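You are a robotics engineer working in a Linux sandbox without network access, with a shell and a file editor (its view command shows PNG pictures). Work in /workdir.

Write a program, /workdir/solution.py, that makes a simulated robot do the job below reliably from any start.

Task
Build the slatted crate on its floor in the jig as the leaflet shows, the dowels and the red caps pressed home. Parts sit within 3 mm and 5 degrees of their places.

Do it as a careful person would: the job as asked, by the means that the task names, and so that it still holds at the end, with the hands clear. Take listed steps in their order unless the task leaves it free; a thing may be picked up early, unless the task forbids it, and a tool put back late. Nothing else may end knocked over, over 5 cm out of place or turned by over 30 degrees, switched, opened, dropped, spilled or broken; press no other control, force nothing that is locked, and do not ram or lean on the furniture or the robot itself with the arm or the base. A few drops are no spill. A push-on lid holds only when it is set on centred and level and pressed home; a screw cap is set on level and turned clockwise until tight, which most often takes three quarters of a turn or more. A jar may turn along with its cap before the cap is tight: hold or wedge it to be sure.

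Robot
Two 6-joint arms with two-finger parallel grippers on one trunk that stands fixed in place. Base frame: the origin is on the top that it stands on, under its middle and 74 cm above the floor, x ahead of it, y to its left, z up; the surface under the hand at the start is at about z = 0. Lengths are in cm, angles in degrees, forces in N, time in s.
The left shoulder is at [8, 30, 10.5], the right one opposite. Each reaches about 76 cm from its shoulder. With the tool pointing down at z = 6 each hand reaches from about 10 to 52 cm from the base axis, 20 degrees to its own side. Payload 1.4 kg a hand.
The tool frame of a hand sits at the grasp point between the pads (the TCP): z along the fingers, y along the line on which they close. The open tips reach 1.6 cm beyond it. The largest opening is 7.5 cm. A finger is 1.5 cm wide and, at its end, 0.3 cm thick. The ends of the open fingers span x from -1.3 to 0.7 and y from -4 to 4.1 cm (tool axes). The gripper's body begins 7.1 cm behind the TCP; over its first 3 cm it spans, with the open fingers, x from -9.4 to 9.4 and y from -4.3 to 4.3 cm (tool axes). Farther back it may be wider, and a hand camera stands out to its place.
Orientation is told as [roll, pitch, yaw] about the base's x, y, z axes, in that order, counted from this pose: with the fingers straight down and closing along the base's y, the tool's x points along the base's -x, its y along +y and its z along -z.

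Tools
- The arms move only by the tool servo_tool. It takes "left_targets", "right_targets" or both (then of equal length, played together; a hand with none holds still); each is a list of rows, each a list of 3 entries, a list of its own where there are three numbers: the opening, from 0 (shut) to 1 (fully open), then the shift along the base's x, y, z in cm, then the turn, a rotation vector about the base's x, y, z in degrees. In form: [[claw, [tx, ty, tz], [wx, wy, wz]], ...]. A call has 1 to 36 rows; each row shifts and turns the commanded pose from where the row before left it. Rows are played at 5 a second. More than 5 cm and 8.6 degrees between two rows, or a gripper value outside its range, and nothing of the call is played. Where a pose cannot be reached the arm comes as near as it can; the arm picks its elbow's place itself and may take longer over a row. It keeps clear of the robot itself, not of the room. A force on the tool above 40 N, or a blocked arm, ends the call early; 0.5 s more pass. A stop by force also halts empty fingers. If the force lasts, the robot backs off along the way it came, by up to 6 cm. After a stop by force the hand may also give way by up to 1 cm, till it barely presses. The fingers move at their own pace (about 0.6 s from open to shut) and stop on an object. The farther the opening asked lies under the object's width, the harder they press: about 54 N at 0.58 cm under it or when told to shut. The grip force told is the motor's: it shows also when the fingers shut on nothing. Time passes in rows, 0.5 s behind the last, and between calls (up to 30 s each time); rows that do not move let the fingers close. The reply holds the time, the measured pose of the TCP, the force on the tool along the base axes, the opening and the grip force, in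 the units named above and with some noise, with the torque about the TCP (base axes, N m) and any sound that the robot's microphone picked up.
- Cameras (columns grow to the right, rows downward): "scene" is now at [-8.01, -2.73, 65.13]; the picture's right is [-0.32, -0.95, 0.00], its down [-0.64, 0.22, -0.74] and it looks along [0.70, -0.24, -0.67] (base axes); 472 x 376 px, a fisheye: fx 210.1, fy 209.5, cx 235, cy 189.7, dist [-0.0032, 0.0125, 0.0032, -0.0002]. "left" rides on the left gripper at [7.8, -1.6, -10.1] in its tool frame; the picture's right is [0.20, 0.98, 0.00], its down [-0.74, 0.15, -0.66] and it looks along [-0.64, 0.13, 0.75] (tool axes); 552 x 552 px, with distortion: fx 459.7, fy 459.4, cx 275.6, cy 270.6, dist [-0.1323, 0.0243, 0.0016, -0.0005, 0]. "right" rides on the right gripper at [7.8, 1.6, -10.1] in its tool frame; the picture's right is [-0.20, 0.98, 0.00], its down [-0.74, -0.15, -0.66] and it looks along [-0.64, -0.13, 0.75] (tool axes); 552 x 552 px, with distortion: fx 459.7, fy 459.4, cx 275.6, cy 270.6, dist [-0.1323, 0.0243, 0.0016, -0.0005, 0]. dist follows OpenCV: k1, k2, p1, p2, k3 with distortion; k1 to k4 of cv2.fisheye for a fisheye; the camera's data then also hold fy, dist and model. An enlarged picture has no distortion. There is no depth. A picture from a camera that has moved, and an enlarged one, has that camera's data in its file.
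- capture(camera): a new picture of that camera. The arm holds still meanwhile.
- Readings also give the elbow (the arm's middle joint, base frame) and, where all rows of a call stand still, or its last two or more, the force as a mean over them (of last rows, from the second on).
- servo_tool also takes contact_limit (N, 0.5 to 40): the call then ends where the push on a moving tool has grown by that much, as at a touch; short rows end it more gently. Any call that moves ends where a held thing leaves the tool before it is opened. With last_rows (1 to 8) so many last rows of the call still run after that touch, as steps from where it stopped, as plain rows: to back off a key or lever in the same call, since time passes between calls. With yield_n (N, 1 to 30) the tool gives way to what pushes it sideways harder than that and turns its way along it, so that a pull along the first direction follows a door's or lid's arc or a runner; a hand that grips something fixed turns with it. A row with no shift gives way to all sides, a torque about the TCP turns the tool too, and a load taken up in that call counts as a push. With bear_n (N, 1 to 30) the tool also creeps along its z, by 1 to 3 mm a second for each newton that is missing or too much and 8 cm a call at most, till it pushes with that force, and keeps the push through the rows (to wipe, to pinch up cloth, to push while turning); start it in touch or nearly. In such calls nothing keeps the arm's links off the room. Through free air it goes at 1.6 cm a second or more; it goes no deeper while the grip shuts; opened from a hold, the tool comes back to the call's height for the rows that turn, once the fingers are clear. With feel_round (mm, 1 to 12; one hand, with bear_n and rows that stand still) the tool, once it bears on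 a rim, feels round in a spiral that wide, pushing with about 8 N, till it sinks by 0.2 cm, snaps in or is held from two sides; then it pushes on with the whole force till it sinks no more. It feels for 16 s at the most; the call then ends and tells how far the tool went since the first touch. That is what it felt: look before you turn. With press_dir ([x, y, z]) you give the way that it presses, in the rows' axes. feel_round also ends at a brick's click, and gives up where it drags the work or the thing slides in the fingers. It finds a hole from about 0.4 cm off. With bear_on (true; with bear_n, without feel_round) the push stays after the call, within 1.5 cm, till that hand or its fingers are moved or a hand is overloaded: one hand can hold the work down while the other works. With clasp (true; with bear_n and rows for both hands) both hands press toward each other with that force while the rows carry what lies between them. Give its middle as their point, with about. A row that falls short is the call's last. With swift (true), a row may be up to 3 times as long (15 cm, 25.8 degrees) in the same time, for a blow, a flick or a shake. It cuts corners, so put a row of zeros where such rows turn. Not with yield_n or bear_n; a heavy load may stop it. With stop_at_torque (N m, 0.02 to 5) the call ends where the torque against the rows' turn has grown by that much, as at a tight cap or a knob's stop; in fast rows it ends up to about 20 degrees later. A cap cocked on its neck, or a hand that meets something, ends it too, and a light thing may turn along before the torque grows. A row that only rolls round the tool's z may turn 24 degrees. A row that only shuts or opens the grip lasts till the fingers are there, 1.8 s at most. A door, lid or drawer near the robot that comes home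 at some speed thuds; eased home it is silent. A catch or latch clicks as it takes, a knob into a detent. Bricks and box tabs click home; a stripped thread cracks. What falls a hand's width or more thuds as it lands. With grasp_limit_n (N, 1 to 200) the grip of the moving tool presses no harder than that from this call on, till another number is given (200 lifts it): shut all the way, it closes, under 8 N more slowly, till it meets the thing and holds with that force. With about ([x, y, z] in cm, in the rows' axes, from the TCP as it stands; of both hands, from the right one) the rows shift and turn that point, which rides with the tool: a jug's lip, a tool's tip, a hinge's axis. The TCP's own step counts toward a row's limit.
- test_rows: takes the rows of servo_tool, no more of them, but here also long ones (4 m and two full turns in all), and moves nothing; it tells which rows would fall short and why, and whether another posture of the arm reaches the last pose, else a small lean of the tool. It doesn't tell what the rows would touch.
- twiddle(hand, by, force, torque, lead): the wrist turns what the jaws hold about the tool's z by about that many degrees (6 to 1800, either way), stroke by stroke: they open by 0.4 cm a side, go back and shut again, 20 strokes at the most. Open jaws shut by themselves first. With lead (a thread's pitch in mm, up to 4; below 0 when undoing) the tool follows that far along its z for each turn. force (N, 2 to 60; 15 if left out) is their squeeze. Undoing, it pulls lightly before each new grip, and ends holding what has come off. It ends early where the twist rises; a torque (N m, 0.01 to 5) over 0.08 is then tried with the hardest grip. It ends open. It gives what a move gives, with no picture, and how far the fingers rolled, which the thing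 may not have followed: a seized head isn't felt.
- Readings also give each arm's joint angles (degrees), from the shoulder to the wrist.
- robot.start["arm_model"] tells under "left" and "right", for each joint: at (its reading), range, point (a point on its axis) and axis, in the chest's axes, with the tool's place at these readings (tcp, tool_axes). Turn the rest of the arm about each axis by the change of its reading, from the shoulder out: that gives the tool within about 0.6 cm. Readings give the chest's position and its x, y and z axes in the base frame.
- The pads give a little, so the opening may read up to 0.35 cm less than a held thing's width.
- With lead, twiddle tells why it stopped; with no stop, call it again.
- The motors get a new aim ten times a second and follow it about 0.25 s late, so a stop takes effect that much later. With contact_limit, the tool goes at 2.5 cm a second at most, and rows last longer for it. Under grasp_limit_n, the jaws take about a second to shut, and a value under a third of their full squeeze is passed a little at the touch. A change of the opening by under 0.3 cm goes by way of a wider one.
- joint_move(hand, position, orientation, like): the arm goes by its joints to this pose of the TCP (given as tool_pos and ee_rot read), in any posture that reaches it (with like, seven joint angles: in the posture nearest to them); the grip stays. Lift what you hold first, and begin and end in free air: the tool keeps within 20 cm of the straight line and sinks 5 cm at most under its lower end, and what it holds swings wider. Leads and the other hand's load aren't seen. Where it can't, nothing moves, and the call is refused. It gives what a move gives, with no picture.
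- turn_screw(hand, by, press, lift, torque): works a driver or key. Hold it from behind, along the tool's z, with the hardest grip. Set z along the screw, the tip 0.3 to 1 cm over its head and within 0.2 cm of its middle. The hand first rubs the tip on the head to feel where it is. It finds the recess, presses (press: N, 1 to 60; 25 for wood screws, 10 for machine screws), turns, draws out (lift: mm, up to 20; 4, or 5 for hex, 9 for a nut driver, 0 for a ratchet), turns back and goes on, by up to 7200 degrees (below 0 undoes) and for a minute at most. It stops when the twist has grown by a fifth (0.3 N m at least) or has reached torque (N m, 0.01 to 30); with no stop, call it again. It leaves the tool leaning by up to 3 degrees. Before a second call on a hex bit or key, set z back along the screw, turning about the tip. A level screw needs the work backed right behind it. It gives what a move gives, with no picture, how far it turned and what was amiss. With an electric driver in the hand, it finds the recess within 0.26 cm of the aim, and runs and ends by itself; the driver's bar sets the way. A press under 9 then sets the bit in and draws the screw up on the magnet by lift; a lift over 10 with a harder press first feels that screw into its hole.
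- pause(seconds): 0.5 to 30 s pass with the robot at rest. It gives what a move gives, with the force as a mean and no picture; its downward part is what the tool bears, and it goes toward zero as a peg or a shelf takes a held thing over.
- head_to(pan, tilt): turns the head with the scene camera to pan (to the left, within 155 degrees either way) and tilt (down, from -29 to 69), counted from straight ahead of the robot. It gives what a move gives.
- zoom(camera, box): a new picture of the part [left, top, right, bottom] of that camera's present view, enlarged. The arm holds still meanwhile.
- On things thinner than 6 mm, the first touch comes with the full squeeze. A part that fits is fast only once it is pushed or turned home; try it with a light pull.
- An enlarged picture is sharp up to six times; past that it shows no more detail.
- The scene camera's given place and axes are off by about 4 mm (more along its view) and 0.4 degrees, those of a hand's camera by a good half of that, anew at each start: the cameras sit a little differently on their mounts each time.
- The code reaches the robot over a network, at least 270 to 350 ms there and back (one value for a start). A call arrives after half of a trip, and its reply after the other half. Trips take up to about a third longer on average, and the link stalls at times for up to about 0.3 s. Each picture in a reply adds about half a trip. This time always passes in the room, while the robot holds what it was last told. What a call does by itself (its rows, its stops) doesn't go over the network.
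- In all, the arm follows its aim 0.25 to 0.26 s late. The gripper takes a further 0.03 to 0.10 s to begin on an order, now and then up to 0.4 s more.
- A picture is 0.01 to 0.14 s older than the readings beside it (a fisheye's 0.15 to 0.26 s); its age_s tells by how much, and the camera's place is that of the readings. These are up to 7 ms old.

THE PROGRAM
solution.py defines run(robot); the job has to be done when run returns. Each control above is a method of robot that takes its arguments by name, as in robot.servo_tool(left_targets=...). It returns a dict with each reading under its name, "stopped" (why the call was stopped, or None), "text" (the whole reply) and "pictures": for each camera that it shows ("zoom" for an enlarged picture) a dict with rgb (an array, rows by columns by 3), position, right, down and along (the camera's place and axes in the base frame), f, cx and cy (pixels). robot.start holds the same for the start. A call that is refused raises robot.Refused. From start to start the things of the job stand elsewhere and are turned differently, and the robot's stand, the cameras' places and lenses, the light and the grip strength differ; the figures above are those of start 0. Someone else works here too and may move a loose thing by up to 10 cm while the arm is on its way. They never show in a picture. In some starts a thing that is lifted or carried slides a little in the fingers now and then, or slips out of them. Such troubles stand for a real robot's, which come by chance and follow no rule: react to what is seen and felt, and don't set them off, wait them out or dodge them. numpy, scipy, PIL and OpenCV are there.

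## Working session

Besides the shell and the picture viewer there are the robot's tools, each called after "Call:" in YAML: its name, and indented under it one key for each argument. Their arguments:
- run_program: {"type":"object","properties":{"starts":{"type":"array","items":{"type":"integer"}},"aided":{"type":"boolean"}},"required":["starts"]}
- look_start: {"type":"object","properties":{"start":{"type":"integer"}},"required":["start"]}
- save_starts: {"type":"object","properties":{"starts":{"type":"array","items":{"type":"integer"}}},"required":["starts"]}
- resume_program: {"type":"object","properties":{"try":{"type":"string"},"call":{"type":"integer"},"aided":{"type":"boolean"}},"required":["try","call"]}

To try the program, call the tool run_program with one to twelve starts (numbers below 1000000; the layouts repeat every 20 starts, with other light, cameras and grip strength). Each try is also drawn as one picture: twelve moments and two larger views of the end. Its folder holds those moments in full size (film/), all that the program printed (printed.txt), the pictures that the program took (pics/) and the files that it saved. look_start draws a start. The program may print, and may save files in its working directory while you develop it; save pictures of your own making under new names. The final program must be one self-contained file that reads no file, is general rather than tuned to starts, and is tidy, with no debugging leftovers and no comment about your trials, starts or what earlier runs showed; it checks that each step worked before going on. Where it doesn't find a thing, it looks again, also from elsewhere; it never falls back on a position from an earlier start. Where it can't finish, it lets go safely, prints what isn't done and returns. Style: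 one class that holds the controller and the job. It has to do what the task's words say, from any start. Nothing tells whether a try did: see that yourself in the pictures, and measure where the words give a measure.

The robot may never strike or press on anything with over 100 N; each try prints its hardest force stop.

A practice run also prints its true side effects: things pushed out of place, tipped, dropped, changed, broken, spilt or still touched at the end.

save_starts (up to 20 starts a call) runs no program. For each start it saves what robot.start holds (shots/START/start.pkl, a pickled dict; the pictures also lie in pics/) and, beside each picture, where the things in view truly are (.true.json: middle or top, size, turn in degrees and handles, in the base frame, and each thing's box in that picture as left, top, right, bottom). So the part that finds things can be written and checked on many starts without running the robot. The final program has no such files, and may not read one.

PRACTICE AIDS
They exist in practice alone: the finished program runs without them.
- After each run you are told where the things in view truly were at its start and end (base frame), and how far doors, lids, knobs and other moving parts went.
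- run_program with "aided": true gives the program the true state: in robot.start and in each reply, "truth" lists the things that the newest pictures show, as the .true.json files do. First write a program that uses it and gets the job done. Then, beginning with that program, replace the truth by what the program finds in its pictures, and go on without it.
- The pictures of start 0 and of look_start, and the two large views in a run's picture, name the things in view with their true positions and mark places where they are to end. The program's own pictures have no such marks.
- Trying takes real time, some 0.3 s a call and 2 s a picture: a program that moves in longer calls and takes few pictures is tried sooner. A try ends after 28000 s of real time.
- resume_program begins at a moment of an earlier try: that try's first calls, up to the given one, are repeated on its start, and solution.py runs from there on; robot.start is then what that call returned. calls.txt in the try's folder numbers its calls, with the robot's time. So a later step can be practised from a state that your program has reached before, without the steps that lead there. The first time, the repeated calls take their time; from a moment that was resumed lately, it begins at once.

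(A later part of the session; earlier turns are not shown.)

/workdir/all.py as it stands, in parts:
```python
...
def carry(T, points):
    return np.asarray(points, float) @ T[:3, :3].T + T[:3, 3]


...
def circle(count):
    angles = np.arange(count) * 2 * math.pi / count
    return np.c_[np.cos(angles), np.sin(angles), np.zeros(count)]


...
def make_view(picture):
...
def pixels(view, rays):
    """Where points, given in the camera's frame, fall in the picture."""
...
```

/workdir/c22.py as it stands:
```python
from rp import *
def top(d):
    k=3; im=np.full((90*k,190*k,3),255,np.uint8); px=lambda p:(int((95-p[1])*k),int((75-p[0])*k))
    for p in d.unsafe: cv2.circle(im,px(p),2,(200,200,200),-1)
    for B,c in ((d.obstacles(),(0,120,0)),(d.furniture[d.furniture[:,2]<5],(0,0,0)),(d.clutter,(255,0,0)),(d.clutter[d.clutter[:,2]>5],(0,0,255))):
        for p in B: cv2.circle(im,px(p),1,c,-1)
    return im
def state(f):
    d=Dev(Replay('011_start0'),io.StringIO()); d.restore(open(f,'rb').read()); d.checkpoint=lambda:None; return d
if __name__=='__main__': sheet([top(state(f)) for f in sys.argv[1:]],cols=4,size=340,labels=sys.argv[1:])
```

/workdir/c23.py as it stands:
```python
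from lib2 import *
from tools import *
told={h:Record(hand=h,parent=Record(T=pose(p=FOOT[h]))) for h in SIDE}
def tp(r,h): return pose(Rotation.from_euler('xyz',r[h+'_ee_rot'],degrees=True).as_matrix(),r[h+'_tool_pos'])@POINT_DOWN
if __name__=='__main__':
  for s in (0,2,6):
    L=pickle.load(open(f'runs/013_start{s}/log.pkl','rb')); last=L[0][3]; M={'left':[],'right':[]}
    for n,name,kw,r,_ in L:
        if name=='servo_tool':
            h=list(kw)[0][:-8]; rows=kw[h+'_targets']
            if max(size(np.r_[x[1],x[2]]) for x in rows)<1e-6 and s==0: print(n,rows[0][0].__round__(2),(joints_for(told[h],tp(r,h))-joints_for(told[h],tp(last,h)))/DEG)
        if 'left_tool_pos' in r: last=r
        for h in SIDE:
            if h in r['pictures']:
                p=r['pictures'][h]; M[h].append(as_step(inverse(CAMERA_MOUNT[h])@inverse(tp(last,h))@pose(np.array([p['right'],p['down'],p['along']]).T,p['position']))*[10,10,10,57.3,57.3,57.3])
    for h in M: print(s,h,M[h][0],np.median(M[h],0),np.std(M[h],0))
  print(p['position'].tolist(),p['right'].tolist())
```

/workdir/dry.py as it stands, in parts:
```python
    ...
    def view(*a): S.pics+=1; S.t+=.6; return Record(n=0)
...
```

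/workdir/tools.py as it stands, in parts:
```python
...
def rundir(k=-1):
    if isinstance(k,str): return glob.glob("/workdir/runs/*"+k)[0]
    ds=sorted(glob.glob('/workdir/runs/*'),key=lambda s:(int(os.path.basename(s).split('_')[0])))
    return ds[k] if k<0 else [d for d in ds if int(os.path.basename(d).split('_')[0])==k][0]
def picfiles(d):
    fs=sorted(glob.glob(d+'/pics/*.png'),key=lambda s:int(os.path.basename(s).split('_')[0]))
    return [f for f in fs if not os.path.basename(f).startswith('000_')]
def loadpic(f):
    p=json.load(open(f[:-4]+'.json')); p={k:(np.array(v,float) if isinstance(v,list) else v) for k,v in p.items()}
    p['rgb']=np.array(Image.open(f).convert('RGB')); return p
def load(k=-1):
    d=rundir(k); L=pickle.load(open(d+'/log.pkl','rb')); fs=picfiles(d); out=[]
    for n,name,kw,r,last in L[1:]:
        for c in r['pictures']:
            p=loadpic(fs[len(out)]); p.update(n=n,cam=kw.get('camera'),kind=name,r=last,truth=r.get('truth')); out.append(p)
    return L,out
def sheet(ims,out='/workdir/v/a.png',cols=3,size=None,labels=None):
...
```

```bash
cd /workdir && cat src/m_look.py; cat lg.sh ed.py mk.py
```

```text
    # ------------------------------------------------------------ looking

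    def adopt(self, picture, camera):
        view = make_view(picture)
        view.camera = camera
        if camera is self.head.camera:
            self.head.T = view.told
        else:
            arm = camera.parent
            self.note_joints(arm, joints_for(arm.told, view.told @ inverse(CAMERA_MOUNT[arm.hand])))
        view.T, view.screen = self.where(camera), self.robot_screen(camera)
        view.fits = []  #DEV
        return view

    def hand_view(self, arm):
        return self.adopt(self.ask("capture", camera=arm.hand)["pictures"][arm.hand], arm.camera)

    def turn_head(self, pan, tilt):
        self.ask("head_to", pan=float(np.clip(pan / DEG, -100, 100)), tilt=float(np.clip(tilt / DEG, 30, 66)))
        self.head.wide_view = make_view(self.ask("capture", camera="scene")["pictures"]["scene"])

    def zoom(self, direction, half):
        """An enlarged picture of the scene camera: this many pixels each way round a direction."""
        wide = self.head.wide_view
        centre = pixels(wide, direction @ wide.told[:3, :3])
        centre = np.clip(centre, half, np.array(wide.rgb.shape[1::-1]) - half)
        reply = self.ask("zoom", camera="scene", box=[int(edge) for edge in np.r_[centre - half, centre + half]])
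        return self.adopt(reply["pictures"]["zoom"], self.head.camera)

    def scene_view(self, point, radius):
        """An enlarged picture of what lies within a radius of a point."""
        line = point - self.head.wide_view.told[:3, 3]
        if unit(line) @ self.head.wide_view.told[:3, 2] < math.cos(25 * DEG):
            self.turn_head(heading(line), math.asin(-unit(line)[2]))
            line = point - self.head.wide_view.told[:3, 3]
        return self.zoom(line, int(np.clip(self.head.wide_view.focal[0] * radius / size(line), 40, 90)))

    def study(self, view, *done):
        """Corrects the model by all other things in a picture, and notes loose ones that aren't in their place."""
        for thing in self.things:
            if not any(thing is other for other in done):
                seen = self.sight(view, thing, 0.35)
                if seen is not None and thing.parent is None:
                    thing.missed = 0 if seen else thing.missed + 1
        view.T = self.where(view.camera)
        return view

    def viewpoint(self, arm, points, distances, elevations, crosswise=None):
        """Joint angles from which a hand's camera has a good view of some points, best across a given heading."""
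        hand, other, target = arm.hand, self.arms[OTHER[arm.hand]], points.mean(0)
        links = link_poses(other, self.true_joints(other))
        balls = np.r_[self.obstacles(), arm_balls(other, links) + [0, 0, 0, 3]]
        if other.load:
            balls = np.r_[balls, carry_balls(self.where(other.load), other.load.shape.balls) + [0, 0, 0, 3]]
        screen = np.concatenate([arm_solid(links), placed(gripper(other.hand, round(other.gap, 1)).solid, links[6])])
        now, options = self.true_joints(arm), []
        mounts = [hinge(2, spin) @ hinge(0, -11 * DEG) @ inverse(CAMERA_MOUNT[hand]) for spin in np.arange(12) * 30 * DEG]
        for azimuth, elevation in itertools.product(np.arange(24) * 15 * DEG, np.array(elevations) * DEG):
            frame = hinge(2, azimuth, target) @ hinge(1, math.pi / 2 + elevation)
            for distance, mount in itertools.product(distances, mounts):
                options.append(joints_for(arm, shifted(frame, -distance * frame[:3, 2]) @ mount))
        options = [now] + [q for q in options if q is not None and joint_room(q) > 4 * DEG and q[1] > -40 * DEG
                           and abs(q[4] - math.pi / 2) < 55 * DEG and q[1:4].sum() > 115 * DEG]

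        def first_cost(q):
            line = target - carry(tool_pose(arm, q), CAMERA_MOUNT[hand][:3, 3])
            along = 0 if crosswise is None else abs(math.cos(heading(line) - crosswise))
            return size(line) / 25 + along + min(size((q - now) * JOINT_REACH) / 4, 0.4) + size(q - now) / 10

        best, least = None, np.inf
        for cost, q in sorted(((first_cost(q), q) for q in options), key=lambda entry: entry[0]):
            if cost >= least:
                break
            tool = tool_pose(arm, q)
            camera = tool @ CAMERA_MOUNT[hand]
            rays = carry(inverse(camera), points)
            own = np.r_[placed(gripper(hand, FULL_GAP).solid[:-2], tool), arm_solid(link_poses(arm, q))[:2]]
            shown = (np.abs(rays[:, :2]).max(1) < 0.58 * rays[:, 2]) & ~hidden(np.r_[screen, own], camera[:3, 3], points, 0.3)
            cost += 3 * (1 - shown.mean())
            if shown.mean() > 0.4 and cost < least and self.room(arm, q, FULL_GAP, balls) > 2:
                best, least = q, cost
        return best

    def post(self, arm, points, distances=(22, 30, 40), elevations=(35, 50, 65), crosswise=None):
        """Takes an empty hand to where its camera sees the points. False if there is no such place."""
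        q = self.viewpoint(arm, points, distances, elevations, crosswise)
        if q is None or self.route(arm, q, FULL_GAP) is None:
            return False
        if size(q - self.true_joints(arm)) > 1e-6 or arm.opening < FULL_GAP:
            self.travel(arm, q, FULL_GAP)
        return True

    # ------------------------------------------------------------ finding the parts

    def loose(self, kind):
        return [thing for thing in self.things if thing.shape.name == kind and not thing.fitted]

    def wanting(self):
        """The kinds of which fewer are known than the crate takes."""
        known = [thing.shape.name for thing in self.things]
        needed = 2 * LAYERS + 4 * ["dowel", "cap"]
        return {kind for kind in needed if known.count(kind) < needed.count(kind)}

    def sweep(self, side):
        """Enlarged pictures of the table to the left (1), ahead (0) or to the right (-1)."""
        self.turn_head(55 * side * DEG, 52 * DEG)
        tiles = [(45 * side, 40), (75 * side, 40), (40 * side, 64), (80 * side, 62)]
        tiles = tiles if side else [(-15, 40), (15, 40), (0, 64)]
        return [self.zoom((hinge(2, pan * DEG) @ hinge(1, tilt * DEG))[:3, 0], 55) for pan, tilt in tiles]

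    def survey(self):
        """Finds the floor, the rack and the loose parts, and calibrates cameras and arms on them."""
        for hand, arm in self.arms.items():
            self.sight_fingers(self.hand_view(arm), arm)
            T = self.where(arm)
            self.glide(arm, aimed(T[:3, 3] + 11 * EZ, heading(T[:3, 3] - FOOT[hand]), 30 * DEG), 1.5, learn=0)
            self.park(arm)
        views = [view for side in (0, 1, -1) for view in self.sweep(side)]
        self.head.camera.table = table_tint(views)
        self.find_floor(views)
        for view in views:
            self.take_stock(view)
        for hand, arm in self.arms.items():
            self.travel(arm, TURNED_IN)
            for view in self.sweep(SIDE[hand]):
                self.take_stock(view)
            self.calibrate(arm)
            self.park(arm)
        self.find_rack()
        self.search(self.floor.T[:3, 3], 60)
        self.chart_surroundings()
        self.album, self.chart = [], None

    def find_floor(self, views):
        """Enters the crate's floor, and places the scene camera by seeing it with the head turned either way."""
        for y in (0, 25, -25, 50, -50):
            chart = new_chart()
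            for view in views:
                add_to_chart(chart, view)
            T = chart_floor(chart)
            if T is not None:
                self.floor = self.new_thing("floor", T, (1.5, 1.5, 0.02), (0.002, 0.002, 2 * DEG))
                if self.sight(self.scene_view(T[:3, 3], 20), self.floor, 0.5):
                    break
                self.forget(self.floor)
            views = [self.scene_view(np.array([35, y, FLOOR_TOP]), 30)]
        else:
            raise RuntimeError("the crate's floor is nowhere to be seen")
        self.floor.fitted = True
        centre = self.floor.T[:3, 3]
        for aside in (-45 * DEG, 45 * DEG):
            self.turn_head(heading(centre + 13 * EX) + aside, 55 * DEG)
            self.study(self.zoom(centre - self.head.wide_view.told[:3, 3], 55))

    def calibrate(self, arm):
        """Looks at the table from postures that differ in every joint, then at the floor if that showed too little."""
        views = []

        def look():
            views.append(self.hand_view(arm))
            self.sight_fingers(views[-1], arm)
            arm.camera.table = table_tint(views)
            if self.register(views[-1]) or sum(view.camera is arm.camera for view in self.album) > 1:
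                self.take_stock(views[-1])

        for swing, out, height, yaw, pitch in CALIBRATION_POSES:
            swing, yaw = -SIDE[arm.hand] * DEG * np.array([swing, swing + yaw])
            T = aimed(carry(hinge(2, swing, FOOT[arm.hand]), (out, 0, height)), yaw, pitch * DEG)
            self.travel(arm, joints_for(arm, T).clip(JOINT_MIN + 7 * DEG, JOINT_MAX - 7 * DEG))
            look()
        for crosswise in np.array([90, 0, 45, 135]) * DEG:
            if sum(view.camera is arm.camera for view in self.album) > 2:
                return
            if self.post(arm, self.on_floor(SOCKETS), crosswise=crosswise):
                look()
        raise RuntimeError(f"the {arm.hand} hand's camera doesn't show the parts")

    def take_stock(self, view):
        """Studies a picture, keeps it, and enters the wanted parts that it shows."""
        self.album.append(self.study(view))
        if self.wanting() - {"dowel"}:
            add_to_chart(self.chart, view, [self.solids(0.0)])
            camera = view.T
            for kind, T in chart_bars(self.chart) + chart_caps(self.chart):
                self.try_part(view, kind, T, camera)

    def try_part(self, view, kind, T, camera):
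        """Enters a wanted part that seems to lie at T to a camera at that pose, if its outline fits there."""
        if kind in self.wanting() and clearance(self.solids(0.0), carry_balls(T, SHAPES[kind].balls)) > -0.9:
            thing = self.new_thing(kind, T, 0, 0)
            self.loosen(thing, (3, 3, 0.01), (0.001, 0.001, 10 * DEG), axes=T[:3, :3].T)
            self.pin(thing, view.camera, inverse(camera) @ T, 0.4, 2.5 * DEG)
            if not self.sight(view, thing, 0.5):
                self.forget(thing)

    def find_rack(self):
        """Enters the dowels, once a hand sees all four from the side where the pictures suggest a row of rods."""
        chart = new_chart()
        for view in self.album:
            add_rods(chart, view)
        for attempt in range(6):
            T = chart_rack(chart)
            if T is None:
                break
            feet = carry(T, np.outer(RACK_HOLES, EX) + RACK_FOOT * EZ)
            arm = self.nearest_arms(T[:3, 3])[attempt % 3 // 2]
            self.park(self.arms[OTHER[arm.hand]])
            if not self.post(arm, np.r_[feet + 4 * EZ, feet + 13 * EZ], (28, 36), (25, 35, 45),
                             heading(T[:3, 0]) + attempt * (-1) ** attempt * 15 * DEG):
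                continue
            view = self.hand_view(arm)
            self.take_stock(view)
            add_rods(chart, view)
            T = chart_rack(chart)
            dowels = [self.new_thing("dowel", pose(p=carry(T, (x, 0, RACK_FOOT))), (0.4, 0.4, 0.02), (0.03, 0.03, 0))
                      for x in RACK_HOLES]
            if sum(bool(self.sight(view, dowel, 0.45)) for dowel in dowels) > 2:
                self.study(self.scene_view(T[:3, 3] + 7 * EZ, 16))
                T[:2, 3] = np.mean([carry(dowel.T, 2 * EZ) for dowel in dowels], 0)[:2]
                self.add_fixture(T, [RACK_BOX])
                return
            for dowel in reversed(dowels):
                self.forget(dowel)
        raise RuntimeError("the dowels are nowhere to be seen")

    def add_fixture(self, T, boxes):
        self.fixtures += [placed(block(*box), T) for box in boxes]
        self.furniture = np.concatenate([self.furniture] + [carry_balls(T, box_balls(*box)) for box in boxes])

    def nearest_arms(self, point):
        return sorted(self.arms.values(), key=lambda arm: size(point - FOOT[arm.hand]))

    def search(self, centre, spread):
        """Looks with the hands for what is still wanted: at stray holes and where no picture has shown the table."""
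        chart, charted, looked = new_chart(), 0, []
        spots = lattice((-4, -80, 1), (64, 80, 1), 4)
        for _ in range(12):
            if not self.wanting():
                return
            for view in self.album[charted:]:
                add_to_chart(chart, view, [self.solids(0.2)])
            charted = len(self.album)
            around = spots[:, None] + lattice((-4, -4, 0), (4, 4, 0), 2)
            tints = read_chart(chart.tint, around)
            known = KDTree(self.obstacles()[:-len(self.clutter), :2]).query(around[..., :2])[0] < 2.5
            worth = 6 * np.clip(read_chart(cv2.dilate(chart.holes, disc(3)), spots) - 0.72, 0, 1)
            worth += (np.isnan(tints[..., 0]) & ~known).mean(1) - size(spots - centre) / spread
            worth -= sum(3 * (size(spots - spot) < 10) for spot in (*looked, *FOOT.values(), self.floor.T[:3, 3]))
            looked.append(spots[worth.argmax()])
            for arm in self.nearest_arms(looked[-1]):
                self.park(self.arms[OTHER[arm.hand]])
                if self.post(arm, looked[-1] + lattice((-12, -12, 0), (12, 12, 0), 4), (30, 37, 45), (45, 60, 75)):
                    self.take_stock(self.hand_view(arm))
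                    break
        if self.wanting():
            raise RuntimeError("parts are missing: " + ", ".join(sorted(self.wanting())))

    def chart_surroundings(self):
        """Notes what else stands on the table, and where there is bare table to put a part down."""
        self.add_fixture(self.floor.T, JIG_BOXES)
        chart = new_chart()
        for view in sorted(self.album, key=lambda view: view.camera is self.head.camera):
            add_to_chart(chart, view, [self.solids(0.3)])
        balls = chart_clutter(chart)
        parts = np.concatenate([carry(thing.T, thing.shape.balls[:, :3]) for thing in self.things])
        near = KDTree(np.r_[parts[:, :2], self.furniture[:, :2]])
        self.clutter = np.r_[balls[(near.query(balls[:, :2])[0] > 2.3) & (balls[:, 0] > -6)], chart_leaflets(chart)]
        spots = lattice((-4, -90, 0), (66, 90, 0), 1.0)
        bare = has_colour(read_chart(chart.barest, spots), "table") | (near.query(spots[:, :2])[0] < 3.5)
        self.unsafe = spots[~ndimage.binary_closing(bare.reshape(71, -1), iterations=2).ravel()]

# lg.sh RUN [from to] : log without views ; V=1 with views
f=$(ls -d runs/*$1)/log.txt
awk -v a=${2:-0} -v b=${3:-99999} -v V=${V:-0} '/Traceback/{tb=1} tb{ if($1=="File") printf "%s ",$NF; else if(/^[A-Z]/) print; next} $1>=a && $1<=b && (V || $2!="v")' $f | sed 's/  */ /g; s/\[ /[/g' | cut -c1-${W:-200}
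def sub(p,a,b):
    import glob
    p=glob.glob('/workdir/src/'+p+'*')[0]; s=open(p).read(); assert s.count(a)==1,(p,a,s.count(a)); open(p,'w').write(s.replace(a,b))
def put(p,name,text):
    """replace a function or method by name"""
    import glob,re
    p=glob.glob('/workdir/src/'+p+'*')[0]; L=open(p).read().split('\n')
    i=[k for k,l in enumerate(L) if re.match(r'(    )?def '+name+r'\(',l)]; assert len(i)==1,(name,i); i=i[0]
    ind=len(L[i])-len(L[i].lstrip()); j=i+1
    while j<len(L) and (not L[j].strip() or len(L[j])-len(L[j].lstrip())>ind): j+=1
    k=j
    while not L[k-1].strip(): k-=1
    L[i:(k if text else j)]=text.strip('\n').split('\n') if text else []
    open(p,'w').write('\n'.join(L))
import sys,glob,base64,zlib
s=''.join(open(f).read() for f in sorted(glob.glob('/workdir/src/[a-w]_*.py')))
if 'final' in sys.argv: s=''.join(l for l in s.splitlines(True) if '#DEV' not in l)
else:
    s+=open('/workdir/src/z_dev.py').read()
    for a in sys.argv[1:]:
        if a.endswith('.pkl'): s=s.replace('RESUME=None','RESUME=%r'%base64.b64encode(zlib.compress(open(a,'rb').read())))
        elif a.isdigit(): s=s.replace('STOP_AFTER=99','STOP_AFTER='+a)
        else: s+=open(a).read()
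compile(s,'s','exec'); open('/workdir/solution.py','w').write(s); print(len(s.splitlines()),'lines')
```

```bash
cd /workdir && ls runs | tail -15; ls runs/018_start216 | head -60 | tr '\n' ' '; grep -h "fit_\|SETBACK" runs/018_start216/log.txt | cut -c1-150
```

```text
015_start2
016_start0
017_start0
018_start201
018_start204
018_start205
018_start206
018_start208
018_start209
018_start213
018_start214
018_start216
018_start217
018_start218
018_start219
calls.txt film film.png log.pkl log.txt moves.pkl pics printed.txt solution.py state1001.pkl state1049.pkl state1094.pkl state1142.pkl state1174.pkl state1243.pkl state125.pkl state1253.pkl state1312.pkl state1322.pkl state1381.pkl state1440.pkl state1450.pkl state1486.pkl state174.pkl state215.pkl state258.pkl state315.pkl state360.pkl state398.pkl state402.pkl state403.pkl state469.pkl state535.pkl state581.pkl state637.pkl state758.pkl state806.pkl state87.pkl state884.pkl state891.pkl state937.pkl state944.pkl views.pkl 87 fit_dowel (0,) === t 187.6 real 243
125 fit_dowel (2,) === t 259.7 real 345
174 fit_dowel (1,) === t 354.3 real 492
215 fit_dowel (3,) === t 435.1 real 609
258 fit_bar ('long', (0, 1), 0) === t 516.3 real 728
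315 fit_bar ('long', (2, 3), 0) === t 595.7 real 857
360 fit_bar ('short', (0, 2), 1) === t 664.6 real 957
398 fit_bar ('short', (1, 3), 1) === t 721.4 real 1043
402 SETBACK the left arm stopped (out of reach) @ fit_bar fetch pick glide follow play
403 fit_bar ('short', (1, 3), 1) === t 737.6 real 1058
469 fit_bar ('green', (0, 1), 2) === t 832.6 real 1213
535 SETBACK no hold on the green serves @ fit_bar fetch
535 fit_bar ('green', (0, 1), 2) === t 953.5 real 1344
581 fit_bar ('green', (2, 3), 2) === t 1018.3 real 1458
637 fit_bar ('short', (0, 2), 3) === t 1100.6 real 1585
758 fit_bar ('short', (1, 3), 3) === t 1283.7 real 1876
806 fit_bar ('long', (0, 1), 4) === t 1379.7 real 2020
884 SETBACK the long won't go on its dowels @ fit_bar thread
891 fit_bar ('long', (0, 1), 4) === t 1503.1 real 2231
937 SETBACK the left arm stopped (out of reach) @ fit_bar thread glide follow play
944 fit_bar ('long', (0, 1), 4) === t 1586.7 real 2343
1001 fit_bar ('long', (2, 3), 4) === t 1667.7 real 2485
1049 fit_bar ('handle', (0, 2), 5) === t 1737.2 real 2608
1094 fit_bar ('handle', (1, 3), 5) === t 1827.0 real 2751
1142 fit_cap (0,) === t 1918.1 real 2959
1174 fit_cap (1,) === t 1970.8 real 3052
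1243 SETBACK the cap won't go on its dowel @ fit_cap
1253 fit_cap (1,) === t 2091.5 real 3287
1312 SETBACK the cap won't go on its dowel @ fit_cap
1322 fit_cap (1,) === t 2199.6 real 3525
1381 fit_cap (2,) === t 2287.1 real 3712
1440 SETBACK the cap won't go on its dowel @ fit_cap
1450 fit_cap (2,) === t 2394.7 real 3947
1486 fit_cap (3,) === t 2461.8 real 4089
```

```bash
cd /workdir && sh lg.sh 018_start216 1142 1260 | cut -c1-170
```

```text
1142 fit_cap (0,) === t 1918.1 real 2959
1142 pick left cap [22.3 54. 0. ] cost 0.5 gap 4.4 at [-0.1 -0.2 2.2] pitch/roll [15. 0.] q [-55. 6. 122. 37. 92. 4.]
1161 settled [-0.7 -0.2 -0.8]
1164 line_up [-0.4 -0.3 -0.7] [-0.1 -0.1 0.1]
1165 feed [0.3 -0.2 1.5] -2.2 [-2.8, -1.4, -0.4]
1166 lower 0.4 [0.3 0.2 1.5] [3.7, 1.4, 2.5]
1167 press 12 False [-0.7 0.1 -4. ] [-0.3, -0.5, 1.7] [-0.1 0.3 -0.5 0.6 -0. 0. ]
1168 ! ['heard: snap']
1168 press 17 True [-0.1 -0.2 -6.1] [1.6, 1.9, 12.1] [0. 0.7 -1.2 1. 0. 0. ]
1174 fit_cap (1,) === t 1970.8 real 3052
1174 pick left cap [18.3 30.9 0. ] cost 0.3 gap 4.4 at [-0.1 -0.2 2.1] pitch/roll [10. 0.] q [-9. -29. 149. 54. 98. 49.]
1188 settled [-0.1 0.3 -0.7]
1191 line_up [-0.1 1.4 -1.3] [0.1 -0.1 -0.2]
1194 settled [0.2 -0.1 0.1]
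1197 line_up [0.4 -0.5 0.8] [-0.1 0.2 0.1]
1203 feed [0.7 0.3 5.3] -2.7 [2.9, 0.0, 16.8]
1211 settled [-0.1 0.1 -0.7]
1214 line_up [-0.2 0.2 -0.6] [0.8 -0.7 0.1]
1215 feed [0. 0.2 4.8] 0.2 [-2.6, -0.4, 13.2]
1225 settled [0.2 0.1 -0.6]
1228 line_up [0.2 0.1 -0.8] [-0.1 0.2 -0.1]
1229 feed [-0.8 0.1 5.3] 1.5 [3.0, -0.1, 15.2]
1235 settled [-0. 0.2 1. ]
1238 line_up [0.2 0.4 1. ] [-0.3 0.1 0. ]
1239 feed [-0.6 0.4 5.3] 1.7 [-3.5, 0.1, 10.7]
1243 SETBACK the cap won't go on its dowel @ fit_cap
1244 set_down left
1253 fit_cap (1,) === t 2091.5 real 3287
1253 pick left cap [38.9 18. 0. ] cost 0.1 gap 4.4 at [-0.1 -0.2 2.1] pitch/roll [10. 0.] q [19. 23. 101. 47. 91. 4.]
```

```bash
cd /workdir && V=1 W=260 sh lg.sh 018_start216 1180 1216; cat lib2.py | head -60; grep -n "def " tools.py rp.py c22.py c23.py
```

```text
1184 v 1184 l c13:84 h3:45 c4:84 l9:71 c11:81 g14:44X18 l15:47 | d16[1,0,-1] d17[1,-1,0] d18[1,-3,-1] d19[1,0,0]
1185 v 1185 r f0:59 s1:53 s2:50X12 h3:58 h5:71 g6:65 l7:49 l8:74 l9:56 c10:75 c11:73 s12:59 c13:61 g14:59 l15:54 d17:76 d18:66 d19:64 | d16[1,0,-1] d17[1,0,0] d18[1,-3,-1] d19[1,0,0]
1186 v 1186 s f0:67 s1:69 h3:55 c4:85 g6:61 l7:61 l8:51 l9:71 s12:62 c13:81 g14:64 l15:67 d19:83 | c10[1,0,0] d17[1,-1,0] d18[1,-3,-1] d19[1,-1,0]
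1188 settled [-0.1 0.3 -0.7]
1189 v 1189 l c13:81 h3:46 l9:69 c11:84 g14:46X17 l15:47 | c10[1,0,0] d17[1,-1,0] d18[1,-3,-1] d19[1,-1,0]
1190 v 1190 r f0:60 s1:52 h3:58 h5:70 g6:65 l7:51 l8:72 l9:56 c10:67 c11:74 s12:58 c13:70 g14:57 l15:55 d17:75 d19:62 | c10[1,0,0] d17[0,-1,0] d18[1,-3,-1] d19[1,-1,0]
1191 v 1191 s f0:61 s1:64 h3:55 c4:79 g6:59 l7:55 l8:50 l9:69 s12:61 g14:63 l15:63 d19:85 | c10[1,0,0] d17[0,-1,0] d18[1,-3,-1] d19[1,-1,0]
1191 line_up [-0.1 1.4 -1.3] [0.1 -0.1 -0.2]
1194 settled [0.2 -0.1 0.1]
1195 v 1195 l c13:83 h3:44 l9:68 c11:82 g14:43X16 l15:48 | c10[1,0,0] d17[0,-1,0] d18[1,-3,-1] d19[1,-1,0]
1196 v 1196 r f0:62 s1:52 h3:58 h5:70 g6:65 l7:47 l8:72 l9:57 c10:74 c11:73 s12:59 c13:66 g14:60 l15:56 d17:80 | c10[1,0,0] d17[0,-1,0] d18[1,-3,-1] d19[1,-1,0]
1197 v 1197 s f0:69 s1:69 h3:54 c4:85 g6:61 l7:56 l8:51 l9:70 s12:63 c13:82 g14:65 l15:67 d19:85 | c10[1,0,0] d17[0,-1,0] d18[1,-3,-1] d19[1,-1,0]
1197 line_up [0.4 -0.5 0.8] [-0.1 0.2 0.1]
1203 feed [0.7 0.3 5.3] -2.7 [2.9, 0.0, 16.8]
1205 v 1205 l c13:82 h3:43 l9:69 c11:83 g14:45X17 l15:46X18 | c10[1,0,0] d17[0,-1,0] d18[1,-3,-1] d19[1,-1,0]
1206 v 1206 r f0:57 s1:52 s2:55 h3:57 h5:69 g6:65 l7:52 l8:75 l9:57 c10:78 c11:73 s12:61 c13:79 g14:60 l15:60 d17:76 d18:74 | c10[1,-1,0] d17[0,0,0] d18[1,-3,-1] d19[1,-1,0]
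1207 v 1207 s f0:67 s1:69 h3:55 c4:85 g6:60 l7:57 l8:50 l9:71 s12:63 c13:85 g14:65 l15:68 d19:84 | c10[1,-1,0] d17[0,0,0] d18[1,-3,-1] d19[1,-1,0]
1211 settled [-0.1 0.1 -0.7]
1212 v 1212 l c13:81 h3:48 l9:69 c11:83 g14:44X17 l15:49 | c10[1,-1,0] d17[0,0,0] d18[1,-3,-1] d19[1,-1,0]
1213 v 1213 r f0:58 s1:50 h3:56 h5:70 g6:64 l7:53 l8:72 l9:57 c10:79 c11:73 s12:61 c13:70 g14:61 l15:60 d17:75 | c10[1,-1,0] d17[0,0,0] d18[1,-3,-1] d19[1,-1,0]
1214 v 1214 s f0:61 s1:64 h3:55 c4:79 g6:60 l7:59 l8:48 l9:70 s12:62 g14:62 l15:65 d19:86 | c10[0,-1,0] d17[0,0,0] d18[1,-3,-1] d19[1,-1,0]
1214 line_up [-0.2 0.2 -0.6] [0.8 -0.7 0.1]
1215 feed [0. 0.2 4.8] 0.2 [-2.6, -0.4, 13.2]
import os
os.environ['OMP_NUM_THREADS']='1'; os.environ['OPENBLAS_NUM_THREADS']='1'
from tools import *
import time
open('/workdir/all.py','w').write(''.join(open(_f).read() for _f in sorted(glob.glob('/workdir/src/[a-w]_*.py'))))
exec(compile(open('/workdir/all.py').read(),'/workdir/all.py','exec'))
from scipy.optimize import least_squares
def draw(view,fits,k=2,gain=1.0):
    im=cv2.resize(np.clip(view.rgb*gain,0,255).astype(np.uint8),None,fx=k,fy=k,interpolation=cv2.INTER_CUBIC)
    for Y,f in fits:
        uv=(pixels(view,carry(Y@small(f.step),f.marks[:,:3]))+.5)*k-.5
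        for p,h in zip(uv,f.hits): cv2.circle(im,tuple(int(round(c*8)) for c in np.clip(p,-9999,9999)),9,(0,255,0) if h>0.3 else (255,0,0),-1,cv2.LINE_AA,3)
    return im
tools.py:5:def rundir(k=-1):
tools.py:9:def picfiles(d):
tools.py:12:def loadpic(f):
tools.py:15:def load(k=-1):
tools.py:21:def sheet(ims,out='/workdir/v/a.png',cols=3,size=None,labels=None):
rp.py:7:    def __init__(s,name):
rp.py:10:    def __getattr__(s,control):
rp.py:11:        def f(**kw):
rp.py:17:def truth(s):
rp.py:22:def replay(name,stop=1e9,keep=True,out=None):
rp.py:24:    def adopt(*a):
rp.py:32:def render(chart):
c22.py:2:def top(d):
c22.py:8:def state(f):
c23.py:4:def tp(r,h): return pose(Rotation.from_euler('xyz',r[h+'_ee_rot'],degrees=True).as_matrix(),r[h+'_tool_pos'])@POINT_DOWN
```

```bash
cd /workdir && cat tools.py | sed -n 1,40p; cat c27.py | head -30; cat src/c_vis.py
```

```text
import glob, pickle, json, sys, os
import numpy as np
from PIL import Image, ImageDraw
np.set_printoptions(precision=2,suppress=True,linewidth=180)
def rundir(k=-1):
    if isinstance(k,str): return glob.glob("/workdir/runs/*"+k)[0]
    ds=sorted(glob.glob('/workdir/runs/*'),key=lambda s:(int(os.path.basename(s).split('_')[0])))
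    return ds[k] if k<0 else [d for d in ds if int(os.path.basename(d).split('_')[0])==k][0]
def picfiles(d):
    fs=sorted(glob.glob(d+'/pics/*.png'),key=lambda s:int(os.path.basename(s).split('_')[0]))
    return [f for f in fs if not os.path.basename(f).startswith('000_')]
def loadpic(f):
    p=json.load(open(f[:-4]+'.json')); p={k:(np.array(v,float) if isinstance(v,list) else v) for k,v in p.items()}
    p['rgb']=np.array(Image.open(f).convert('RGB')); return p
def load(k=-1):
    d=rundir(k); L=pickle.load(open(d+'/log.pkl','rb')); fs=picfiles(d); out=[]
    for n,name,kw,r,last in L[1:]:
        for c in r['pictures']:
            p=loadpic(fs[len(out)]); p.update(n=n,cam=kw.get('camera'),kind=name,r=last,truth=r.get('truth')); out.append(p)
    return L,out
def sheet(ims,out='/workdir/v/a.png',cols=3,size=None,labels=None):
    ims=[Image.fromarray(np.ascontiguousarray(np.clip(i,0,255)).astype(np.uint8)) if isinstance(i,np.ndarray) else Image.open(i) for i in ims]
    if size: ims=[i.resize((size,int(size*i.height/i.width)),Image.LANCZOS) for i in ims]
    w=max(i.width for i in ims);h=max(i.height for i in ims); cols=min(cols,len(ims))
    W=Image.new('RGB',(w*cols,h*((len(ims)+cols-1)//cols)))
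    for j,i in enumerate(ims):
        W.paste(i,((j%cols)*w,(j//cols)*h)); ImageDraw.Draw(W).text(((j%cols)*w+3,(j//cols)*h+3),str(j if labels is None else labels[j]),fill=(255,0,255))
    W.save(out)
from c23 import *
for s,n in ((208,981),(214,700),(216,402),(216,937),(217,1031),(204,735),(204,872),(218,1314)):
    L=pickle.load(open(f'runs/018_start{s}/log.pkl','rb')); _,name,kw,r,_=L[n]; h=list(kw)[0][:-8]
    print(s,n,len(kw[h+'_targets']),r[h+'_tool_pos'],np.delete(r[h+'_joint angles'],2),[l[:330] for l in r['text'].split('\n') if 'approached' in l])

# ---------------------------------------------------------------- cameras and edges

OPPONENT = np.array([[1 / 3, 1 / 3, 1 / 3], [0.7, -0.7, 0], [0.4, 0.4, -0.8]], np.float32)


def make_view(picture):
    axes = np.array([picture["right"], picture["down"], picture["along"]]).T
    told = pose(Rotation.from_matrix(axes).as_matrix(), picture["position"])
    return Record(rgb=np.asarray(picture["rgb"], np.uint8), cache={}, told=told, T=told,
                  focal=np.array([picture["f"], picture.get("fy", picture["f"])], float),
                  centre=np.array([picture["cx"], picture["cy"]], float),
                  model=picture.get("model"), dist=picture.get("dist"))


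def tones_of(view):
    """The picture as brightness and two colour contrasts."""
    if "tones" not in view.cache:
        view.cache["tones"] = cv2.GaussianBlur(cv2.transform(view.rgb.astype(np.float32), OPPONENT), (0, 0), 0.7)
    return view.cache["tones"]


def pixels(view, rays):
    """Where points, given in the camera's frame, fall in the picture."""
    k = view.dist
    if view.model == "fisheye":
        angle = np.arctan2(size(rays[..., :2]), rays[..., 2])[..., None]
        flat = unit(rays[..., :2]) * angle * np.polyval([k[3], k[2], k[1], k[0], 1], angle ** 2)
    else:
        flat = rays[..., :2] / np.maximum(rays[..., 2:], 1e-3)
        if view.model:
            x, y = flat[..., :1], flat[..., 1:]
            square = np.minimum(x * x + y * y, 4)
            flat = flat * (1 + square * (k[0] + square * (k[1] + square * k[4])) + 2 * (k[2] * y + k[3] * x))
            flat = flat + square * [k[3], k[2]]
    return flat * view.focal + view.centre


def project(view, points):
    return pixels(view, carry(inverse(view.T), points))


def in_frame(view, uv, border=3):
    return ((uv > border) & (uv < np.array(view.rgb.shape[1::-1]) - 1 - border)).all(-1)


def sample(image, uv):
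    uv = np.clip(uv, -1e4, 1e4).astype(np.float32)
    return cv2.remap(image, uv, None, cv2.INTER_LINEAR, borderMode=cv2.BORDER_REPLICATE)


def edge_worth(step, brightness):
    """From 0 to 1: how clear a step in tone across two pixels is."""
    contrast = np.maximum(step / (brightness + 25) - 0.02, 0)
    return contrast / (contrast + 0.06)


def edge_field(view, blur):
    """Edge strength with its doubled direction, smeared out for a coarse search."""
    if 0 not in view.cache:
        gx, gy = (cv2.Sobel(tones_of(view), -1, *order) / 4 for order in ((1, 0), (0, 1)))
        field = np.dstack([(gx * gx - gy * gy).sum(2), 2 * (gx * gy).sum(2)])
        view.cache[0] = unit(field) * edge_worth(np.sqrt(size(field)), tones_of(view)[..., 0])[..., None] ** 2
    if blur not in view.cache:
        view.cache[blur] = cv2.GaussianBlur(view.cache[0], (0, 0), blur) * (math.hypot(blur, 1.5) / 1.5)
    return view.cache[blur]


def linearise(view, Y, marks):
    """Pixels of the marks at pose Y, their edges' normals, and their motion per step of Y."""
    R = Y[:3, :3]
    rays = carry(Y, marks[:, :3])
    uv = pixels(view, rays + 0.01 * np.r_[[[0, 0, 0]], R.T][:, None])
    slide = (uv[1:] - uv[0]).transpose(1, 2, 0) / 0.01
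    along = unit(np.einsum("nij,nj->ni", slide, marks[:, 3:6]))
    return uv[0], along[:, ::-1] * [1, -1], np.concatenate([slide, np.cross(marks[:, None, :3], slide)], 2)


def nearest_edges(view, uv, normals, spread):
    """For each mark the offset of the likeliest edge along its normal, and that edge's worth."""
    offsets = np.arange(-2.5 * spread - 2, 2.5 * spread + 2.1, 0.5)
    lines = uv[:, None] + offsets[:, None] * normals[:, None]
    along = (normals[:, ::-1] * [1.2, -1.2])[:, None]
    tones = (sample(tones_of(view), lines + along) + sample(tones_of(view), lines - along)) / 2
    steps = size(tones[:, 4:] - tones[:, :-4])
    before, here, after = steps[:, :-2], steps[:, 1:-1], steps[:, 2:]
    worth = edge_worth(here, tones[:, 3:-3, 0]) * ((here >= before) & (here > after))
    offsets = offsets[3:-3]
    best = np.arange(len(uv)), (worth * np.exp(-0.5 * (offsets / spread) ** 2)).argmax(1)
    bend = np.maximum(2 * here[best] - before[best] - after[best], 1e-3)
    return offsets[best[1]] + np.clip((after[best] - before[best]) / bend, -1, 1) / 4, worth[best]


def refine(view, Y, prior, marks, step, spreads):
    """Pulls the marks onto the picture's edges, from the pose Y plus a step."""
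    line = marks[:, 6].astype(int)
    for spread in spreads:
        uv, normals, motion = linearise(view, Y @ small(step), marks)
        offset, worth = nearest_edges(view, uv, normals, spread)
        worth = worth * in_frame(view, uv)
        rows = np.einsum("ni,nij->nj", normals, motion)
        target = offset + rows @ step
        shared = 0.3 ** 2 + (0.012 * size(rows[:, :3])) ** 2
        trust = worth / (0.4 ** 2 + shared * np.bincount(line, worth)[line] / 2)
        for scale in (spread, spread * 0.6):
            agree = 1 / (1 + ((target - rows @ step) / scale) ** 2) ** 2
            weighted = rows.T * trust * agree
            step = np.linalg.solve(weighted @ rows + prior, weighted @ target)
    hits = worth * np.exp(-0.5 * ((target - rows @ step) / 0.9) ** 2)
    root = np.sqrt(trust * agree)
    return Record(step=step, rows=rows * root[:, None], target=target * root, hits=hits, marks=marks,
                  support=hits.mean(), surprise=step @ prior @ step)


def fit_outline(view, Y, covariance, marks_at):
    """Fits an outline whose pose in the camera's frame is about Y. None if too little of it shows."""
    marks = marks_at(Y)
    if len(marks) < 12:
        return None
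    covariance = covariance + 1e-9 * np.eye(6)
    prior = np.linalg.inv(covariance)
    uv, normals, motion = linearise(view, Y, marks)
    rows = np.einsum("ni,nij->nj", normals, motion)
    doubt = math.sqrt(((rows @ covariance) * rows).sum(1).max())
    blur = int(np.clip(round(doubt / 5), 1, 7))
    starts = [np.zeros(6)]
    if doubt > 1.5:
        draws = np.random.default_rng(0).normal(0, 1.3, (int(np.clip(150 * doubt, 400, 4000)), 6))
        steps = draws @ np.linalg.cholesky(covariance).T
        some = slice(None, None, len(marks) // 100 + 1)
        facing = np.c_[normals[some, 0] ** 2 - normals[some, 1] ** 2, 2 * normals[some].prod(1)]
        spots = uv[some] + (steps @ motion[some].reshape(-1, 6).T).reshape(len(steps), -1, 2)
        score = np.clip((sample(edge_field(view, blur), spots) * facing).sum(2), 0, 1).mean(1)
        moves = steps @ rows[some].T
        for _ in range(3 if doubt < 6 else 7):
            best = score.argmax()
            starts.append(steps[best])
            score[np.abs(moves - moves[best]).max(1) < 2 + 2 * blur] = -1
    spreads = [s for s in (10, 6, 3.5) if s < 2.5 * blur] + [2, 1.3]
    fit = max((refine(view, Y, prior, marks, start, spreads) for start in starts),
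              key=lambda fit: fit.support - 0.008 * fit.surprise)
    marks = marks_at(Y @ small(fit.step)) if doubt > 1.5 else marks
    return refine(view, Y, prior, marks, fit.step, [1.3, 1.3]) if len(marks) >= 12 else None


def ends_agree(shape, fit):
    """False if a bar's fit rests on its sides alone while one of its ends should be in view."""
    crosswise = np.abs(fit.marks[:, 3]) < 0.8
    ends = [fit.hits[crosswise & (end * fit.marks[:, 0] > shape.reach - 1)] for end in (1, -1)]
    return not shape.reach or all(len(hits) < 14 or hits.mean() > 0.2 for hits in ends)


def shown_marks(view, Y, lines, screen):
    """Point, direction and line number of each mark that is in the picture and not behind the screen."""
    marks = np.concatenate([np.c_[line, np.full(len(line), k)] for k, line in enumerate(lines)])
    marks = marks[in_frame(view, pixels(view, carry(Y, marks[:, :3])))]
    return marks[~hidden(screen, np.zeros(3), carry(Y, marks[:, :3]))]
```

```bash
cd /workdir && cat > vv.py <<'E'
# vv.py RUN n1 n2 ... [kind=cap] [half=70] [raw] : logged views with fitted marks
from lib2 import *
def vv(run,ns,kind=None,half=70,raw=False,cols=3,size=500,out='/workdir/v/a.png'):
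    d=rundir(run); V={v[0]:v for v in pickle.load(open(d+'/views.pkl','rb'))}; fs=picfiles(d); ims=[]
    for n in ns:
        _,k,c,F=V[n]; view=make_view(loadpic(fs[k])); H,W=view.rgb.shape[:2]
        c0=np.array([W/2,H/2]); h=max(W,H)/2
        if kind:
            C=[x for x in F if x[0]==kind]
            if C:
                P=[pixels(view,carry(x[1],x[2])).mean(0) for x in C]; c0=min(P,key=lambda p:size_(p-[W/2,H/2])); h=half
        z=size/(2*h); M=np.array([[z,0,size/2-z*c0[0]],[0,z,size/2-z*c0[1]]])
        im=cv2.warpAffine(view.rgb,M,(size,size),flags=cv2.INTER_CUBIC)
        if not raw:
            for name,Y,m,hits,s,Y0 in F:
                uv=pixels(view,carry(Y,m))@M[:,:2].T+M[:,2]
                for p,hh in zip(uv,hits): cv2.circle(im,tuple(int(round(c*8)) for c in np.clip(p,-9999,9999)),8,((0,255,0) if s else (0,200,255)) if hh>0.3 else (255,0,255),-1,cv2.LINE_AA,3)
        ims.append(im)
    sheet(ims,out,cols,labels=[f'{n} {V[n][2]}' for n in ns])
size_=size
if __name__=='__main__':
    kw=dict(a.split('=') for a in sys.argv[2:] if '=' in a); kw={k:(int(v) if v.isdigit() else v) for k,v in kw.items()}
    vv(sys.argv[1],[int(a) for a in sys.argv[2:] if a.isdigit()],**kw)
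E
python vv.py 018_start216 1195 1196 1197 && python - <<'E'
import pickle,numpy as np
L=pickle.load(open('/workdir/runs/018_start216/log.pkl','rb'))
for t in L[1196][3]['truth']: print({k:v for k,v in t.items() if k not in('box','boxes')}) if 'dowel' in t['name'] else None
E
```

```text
{'name': 'corner dowel', 'centre': [29.3, 50.0, 7.4], 'size': [1.0, 1.0, 12.4], 'yaw': 15.0, 'tilt': 0, 'foot_top_z': [1.2, 13.6]}
{'name': 'corner dowel', 'centre': [41.2, 30.0, 7.4], 'size': [1.0, 1.0, 12.4], 'yaw': -30.0, 'tilt': 1, 'foot_top_z': [1.2, 13.6]}
{'name': 'corner dowel', 'centre': [29.2, 30.0, 7.4], 'size': [1.0, 1.0, 12.4], 'yaw': -45.0, 'tilt': 1, 'foot_top_z': [1.2, 13.6]}
{'name': 'dowel cap', 'centre': [41.3, 50.0, 13.5], 'size': [2.4, 2.4, 2.1], 'yaw': -50.0, 'tilt': 0, 'foot_top_z': [12.5, 14.6]}
```

View /workdir/v/a.png

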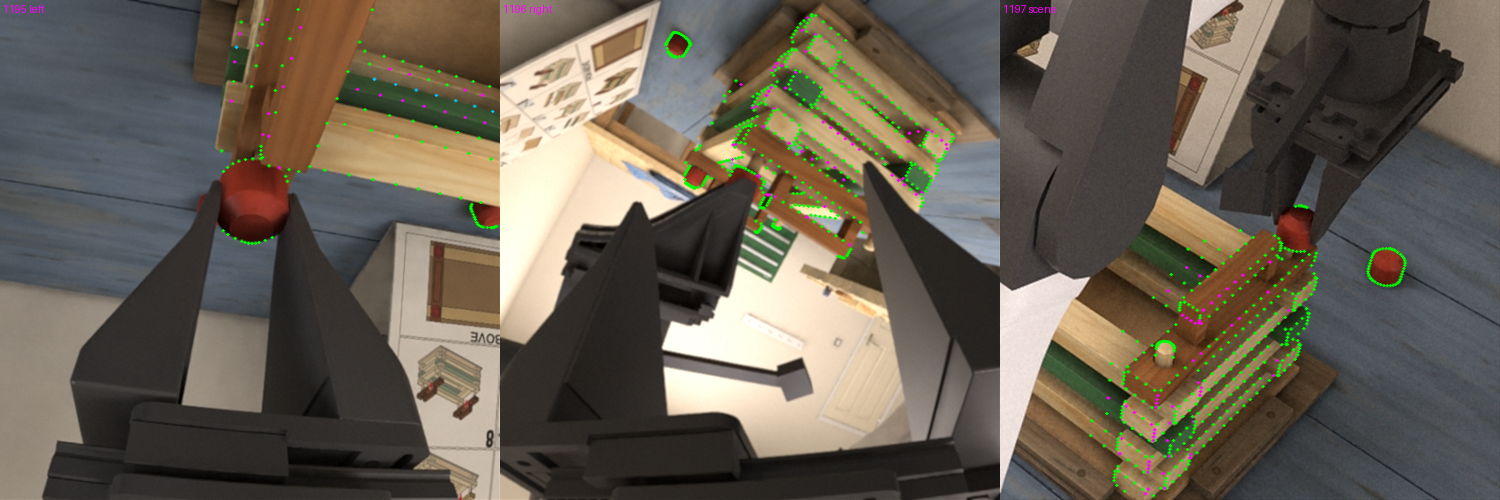

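```bash
cd /workdir && V=1 W=210 sh lg.sh 018_start201 108 150
```

```text
108 v 108 l f0:70 h1:76 s2:79 h3:71 s4:72 s5:82 c6:82 c7:79 c8:81 s15:76 d17:71 d20:25X25 | d17[-1,0,-1]
109 v 109 s f0:75 h1:85 s2:83 c7:84 c8:84 s15:85 d17:59 | d17[0,0,-1]
114 v 114 r f0:68 h1:85 s2:83 s4:81 g9:55 l10:81 l11:80 d17:58 | d17[0,0,-2]
114 pick left dowel [29.2 -0.1 1.6] cost 0.1 gap 4.4 at [-0. 0. 8.2] pitch/roll [9.8 0.9] q [51. 26. 79. 66. 89. 6.]
118 v 118 l f0:78 h1:73 s2:83 h3:72 s4:81 s15:80 | d17[0,0,-2]
126 stand_dowel left
130 SETBACK the dowel lies askew in the fingers @ fit_dowel stand_dowel bring watch check_load
131 fit_dowel (0,) === t 255.4 real 339
131 stand_dowel left
133 v 133 l d17:9X35 d17:8X35 f0:12X23 s4:9X74 g9:71 l11:76 l12:77 | d17[-8,2,-5]
134 v 134 r f0:15X92 g9:38X39 l10:76 l11:61 l12:69 g13:72 l16:64 d17:37X39 | d17[-8,1,-5]
135 v 135 s f0:10X122 s4:1X29 g9:72 l10:80 l11:78 g13:62 d17:34X51 | d17[-8,1,-5]
138 settled [0.3 -0.2 0.1]
139 v 139 l f0:4X19 s4:8X71 g9:70 l11:73 l12:77 | d17[-9,1,-5]
140 v 140 r f0:14X89 g9:23X39 l10:76 l11:63 l12:70 g13:73 l16:65 d17:59/8 | 
141 v 141 s f0:10X128 s4:1X29 g9:69 l10:81 l11:80 l12:83 g13:74 d17:19X46 | 
141 line_up [-15.9 4. 48.5] [3. 0. -0.2]
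147 settled [5.7 2.5 1.6]
148 v 148 l d17:12X47 d17:16/11X55 f0:3X25 s4:4X56 g9:61 l12:76 | 
149 v 149 r f0:12X90 g9:43 l10:57 l11:56 l12:69 g13:62 l16:67 d17:62 | 
150 v 150 s f0:7X132 s4:1X29 g9:74 l10:78 l11:77 l12:78 g13:60 | 
150 line_up [20. -1.2 11.5] [-5.4 3.2 0.1]
```

```bash
cd /workdir && W=210 sh lg.sh 018_start201 79 126; python vv.py 018_start201 108 114 118 126 133 134 size=400; python - <<'E'
import pickle,numpy as np
L=pickle.load(open('/workdir/runs/018_start201/log.pkl','rb'))
for n in range(119,130):
    r=L[n][3]; print(n,L[n][1],r.get('left_tool_pos'),r.get('left_wrist_force'),r.get('left_finger_gap'),[ (t['name'],t['centre'],t.get('tilt')) for t in r.get('truth') or [] if 'floor' in t['name']] if L[n][1]!='servo_tool' else len(list(L[n][2].values())[0]))
E
```

```text
84 stand_dowel right
98 settled [1.1 1.1 1.4]
101 line_up [0.6 0.6 0.4] [0. 0.1 0. ]
104 feed [1.1 1. 1. ] -1.7 [-3.7, -3.2, -0.5]
106 lower 0.68 [0.6 0.6 1.4] [2.3, 3.6, 8.5]
114 pick left dowel [29.2 -0.1 1.6] cost 0.1 gap 4.4 at [-0. 0. 8.2] pitch/roll [9.8 0.9] q [51. 26. 79. 66. 89. 6.]
126 stand_dowel left
119 servo_tool [29.52, 0.07, 14.98] [3.3, -2.9, 2.1] 4.4 6
120 servo_tool [29.39, -0.06, 9.89] [4.2, -4.0, 2.6] 4.4 9
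121 servo_tool [29.5, 0.06, 9.85] [0.1, 0.3, -2.0] 4.4 3
122 servo_tool [29.63, 0.05, 10.0] [2.4, -5.3, 0.7] 4.4 3
123 servo_tool [29.44, -0.04, 10.02] [2.2, -1.4, -0.8] 4.4 3
124 servo_tool [29.44, 0.0, 10.04] [3.6, -2.4, 0.3] 0.85 2
125 servo_tool [29.52, -0.03, 12.1] [-1.8, 3.0, -4.4] 0.85 7
126 capture None None None []
127 servo_tool [41.46, 19.82, 12.03] [-1.8, -0.3, 0.5] 0.85 17
128 servo_tool [41.43, 19.97, 11.99] [-4.3, 1.1, -2.1] 0.85 36
129 servo_tool [41.44, 19.97, 11.99] [-3.2, -0.1, -1.5] 0.85 7
```

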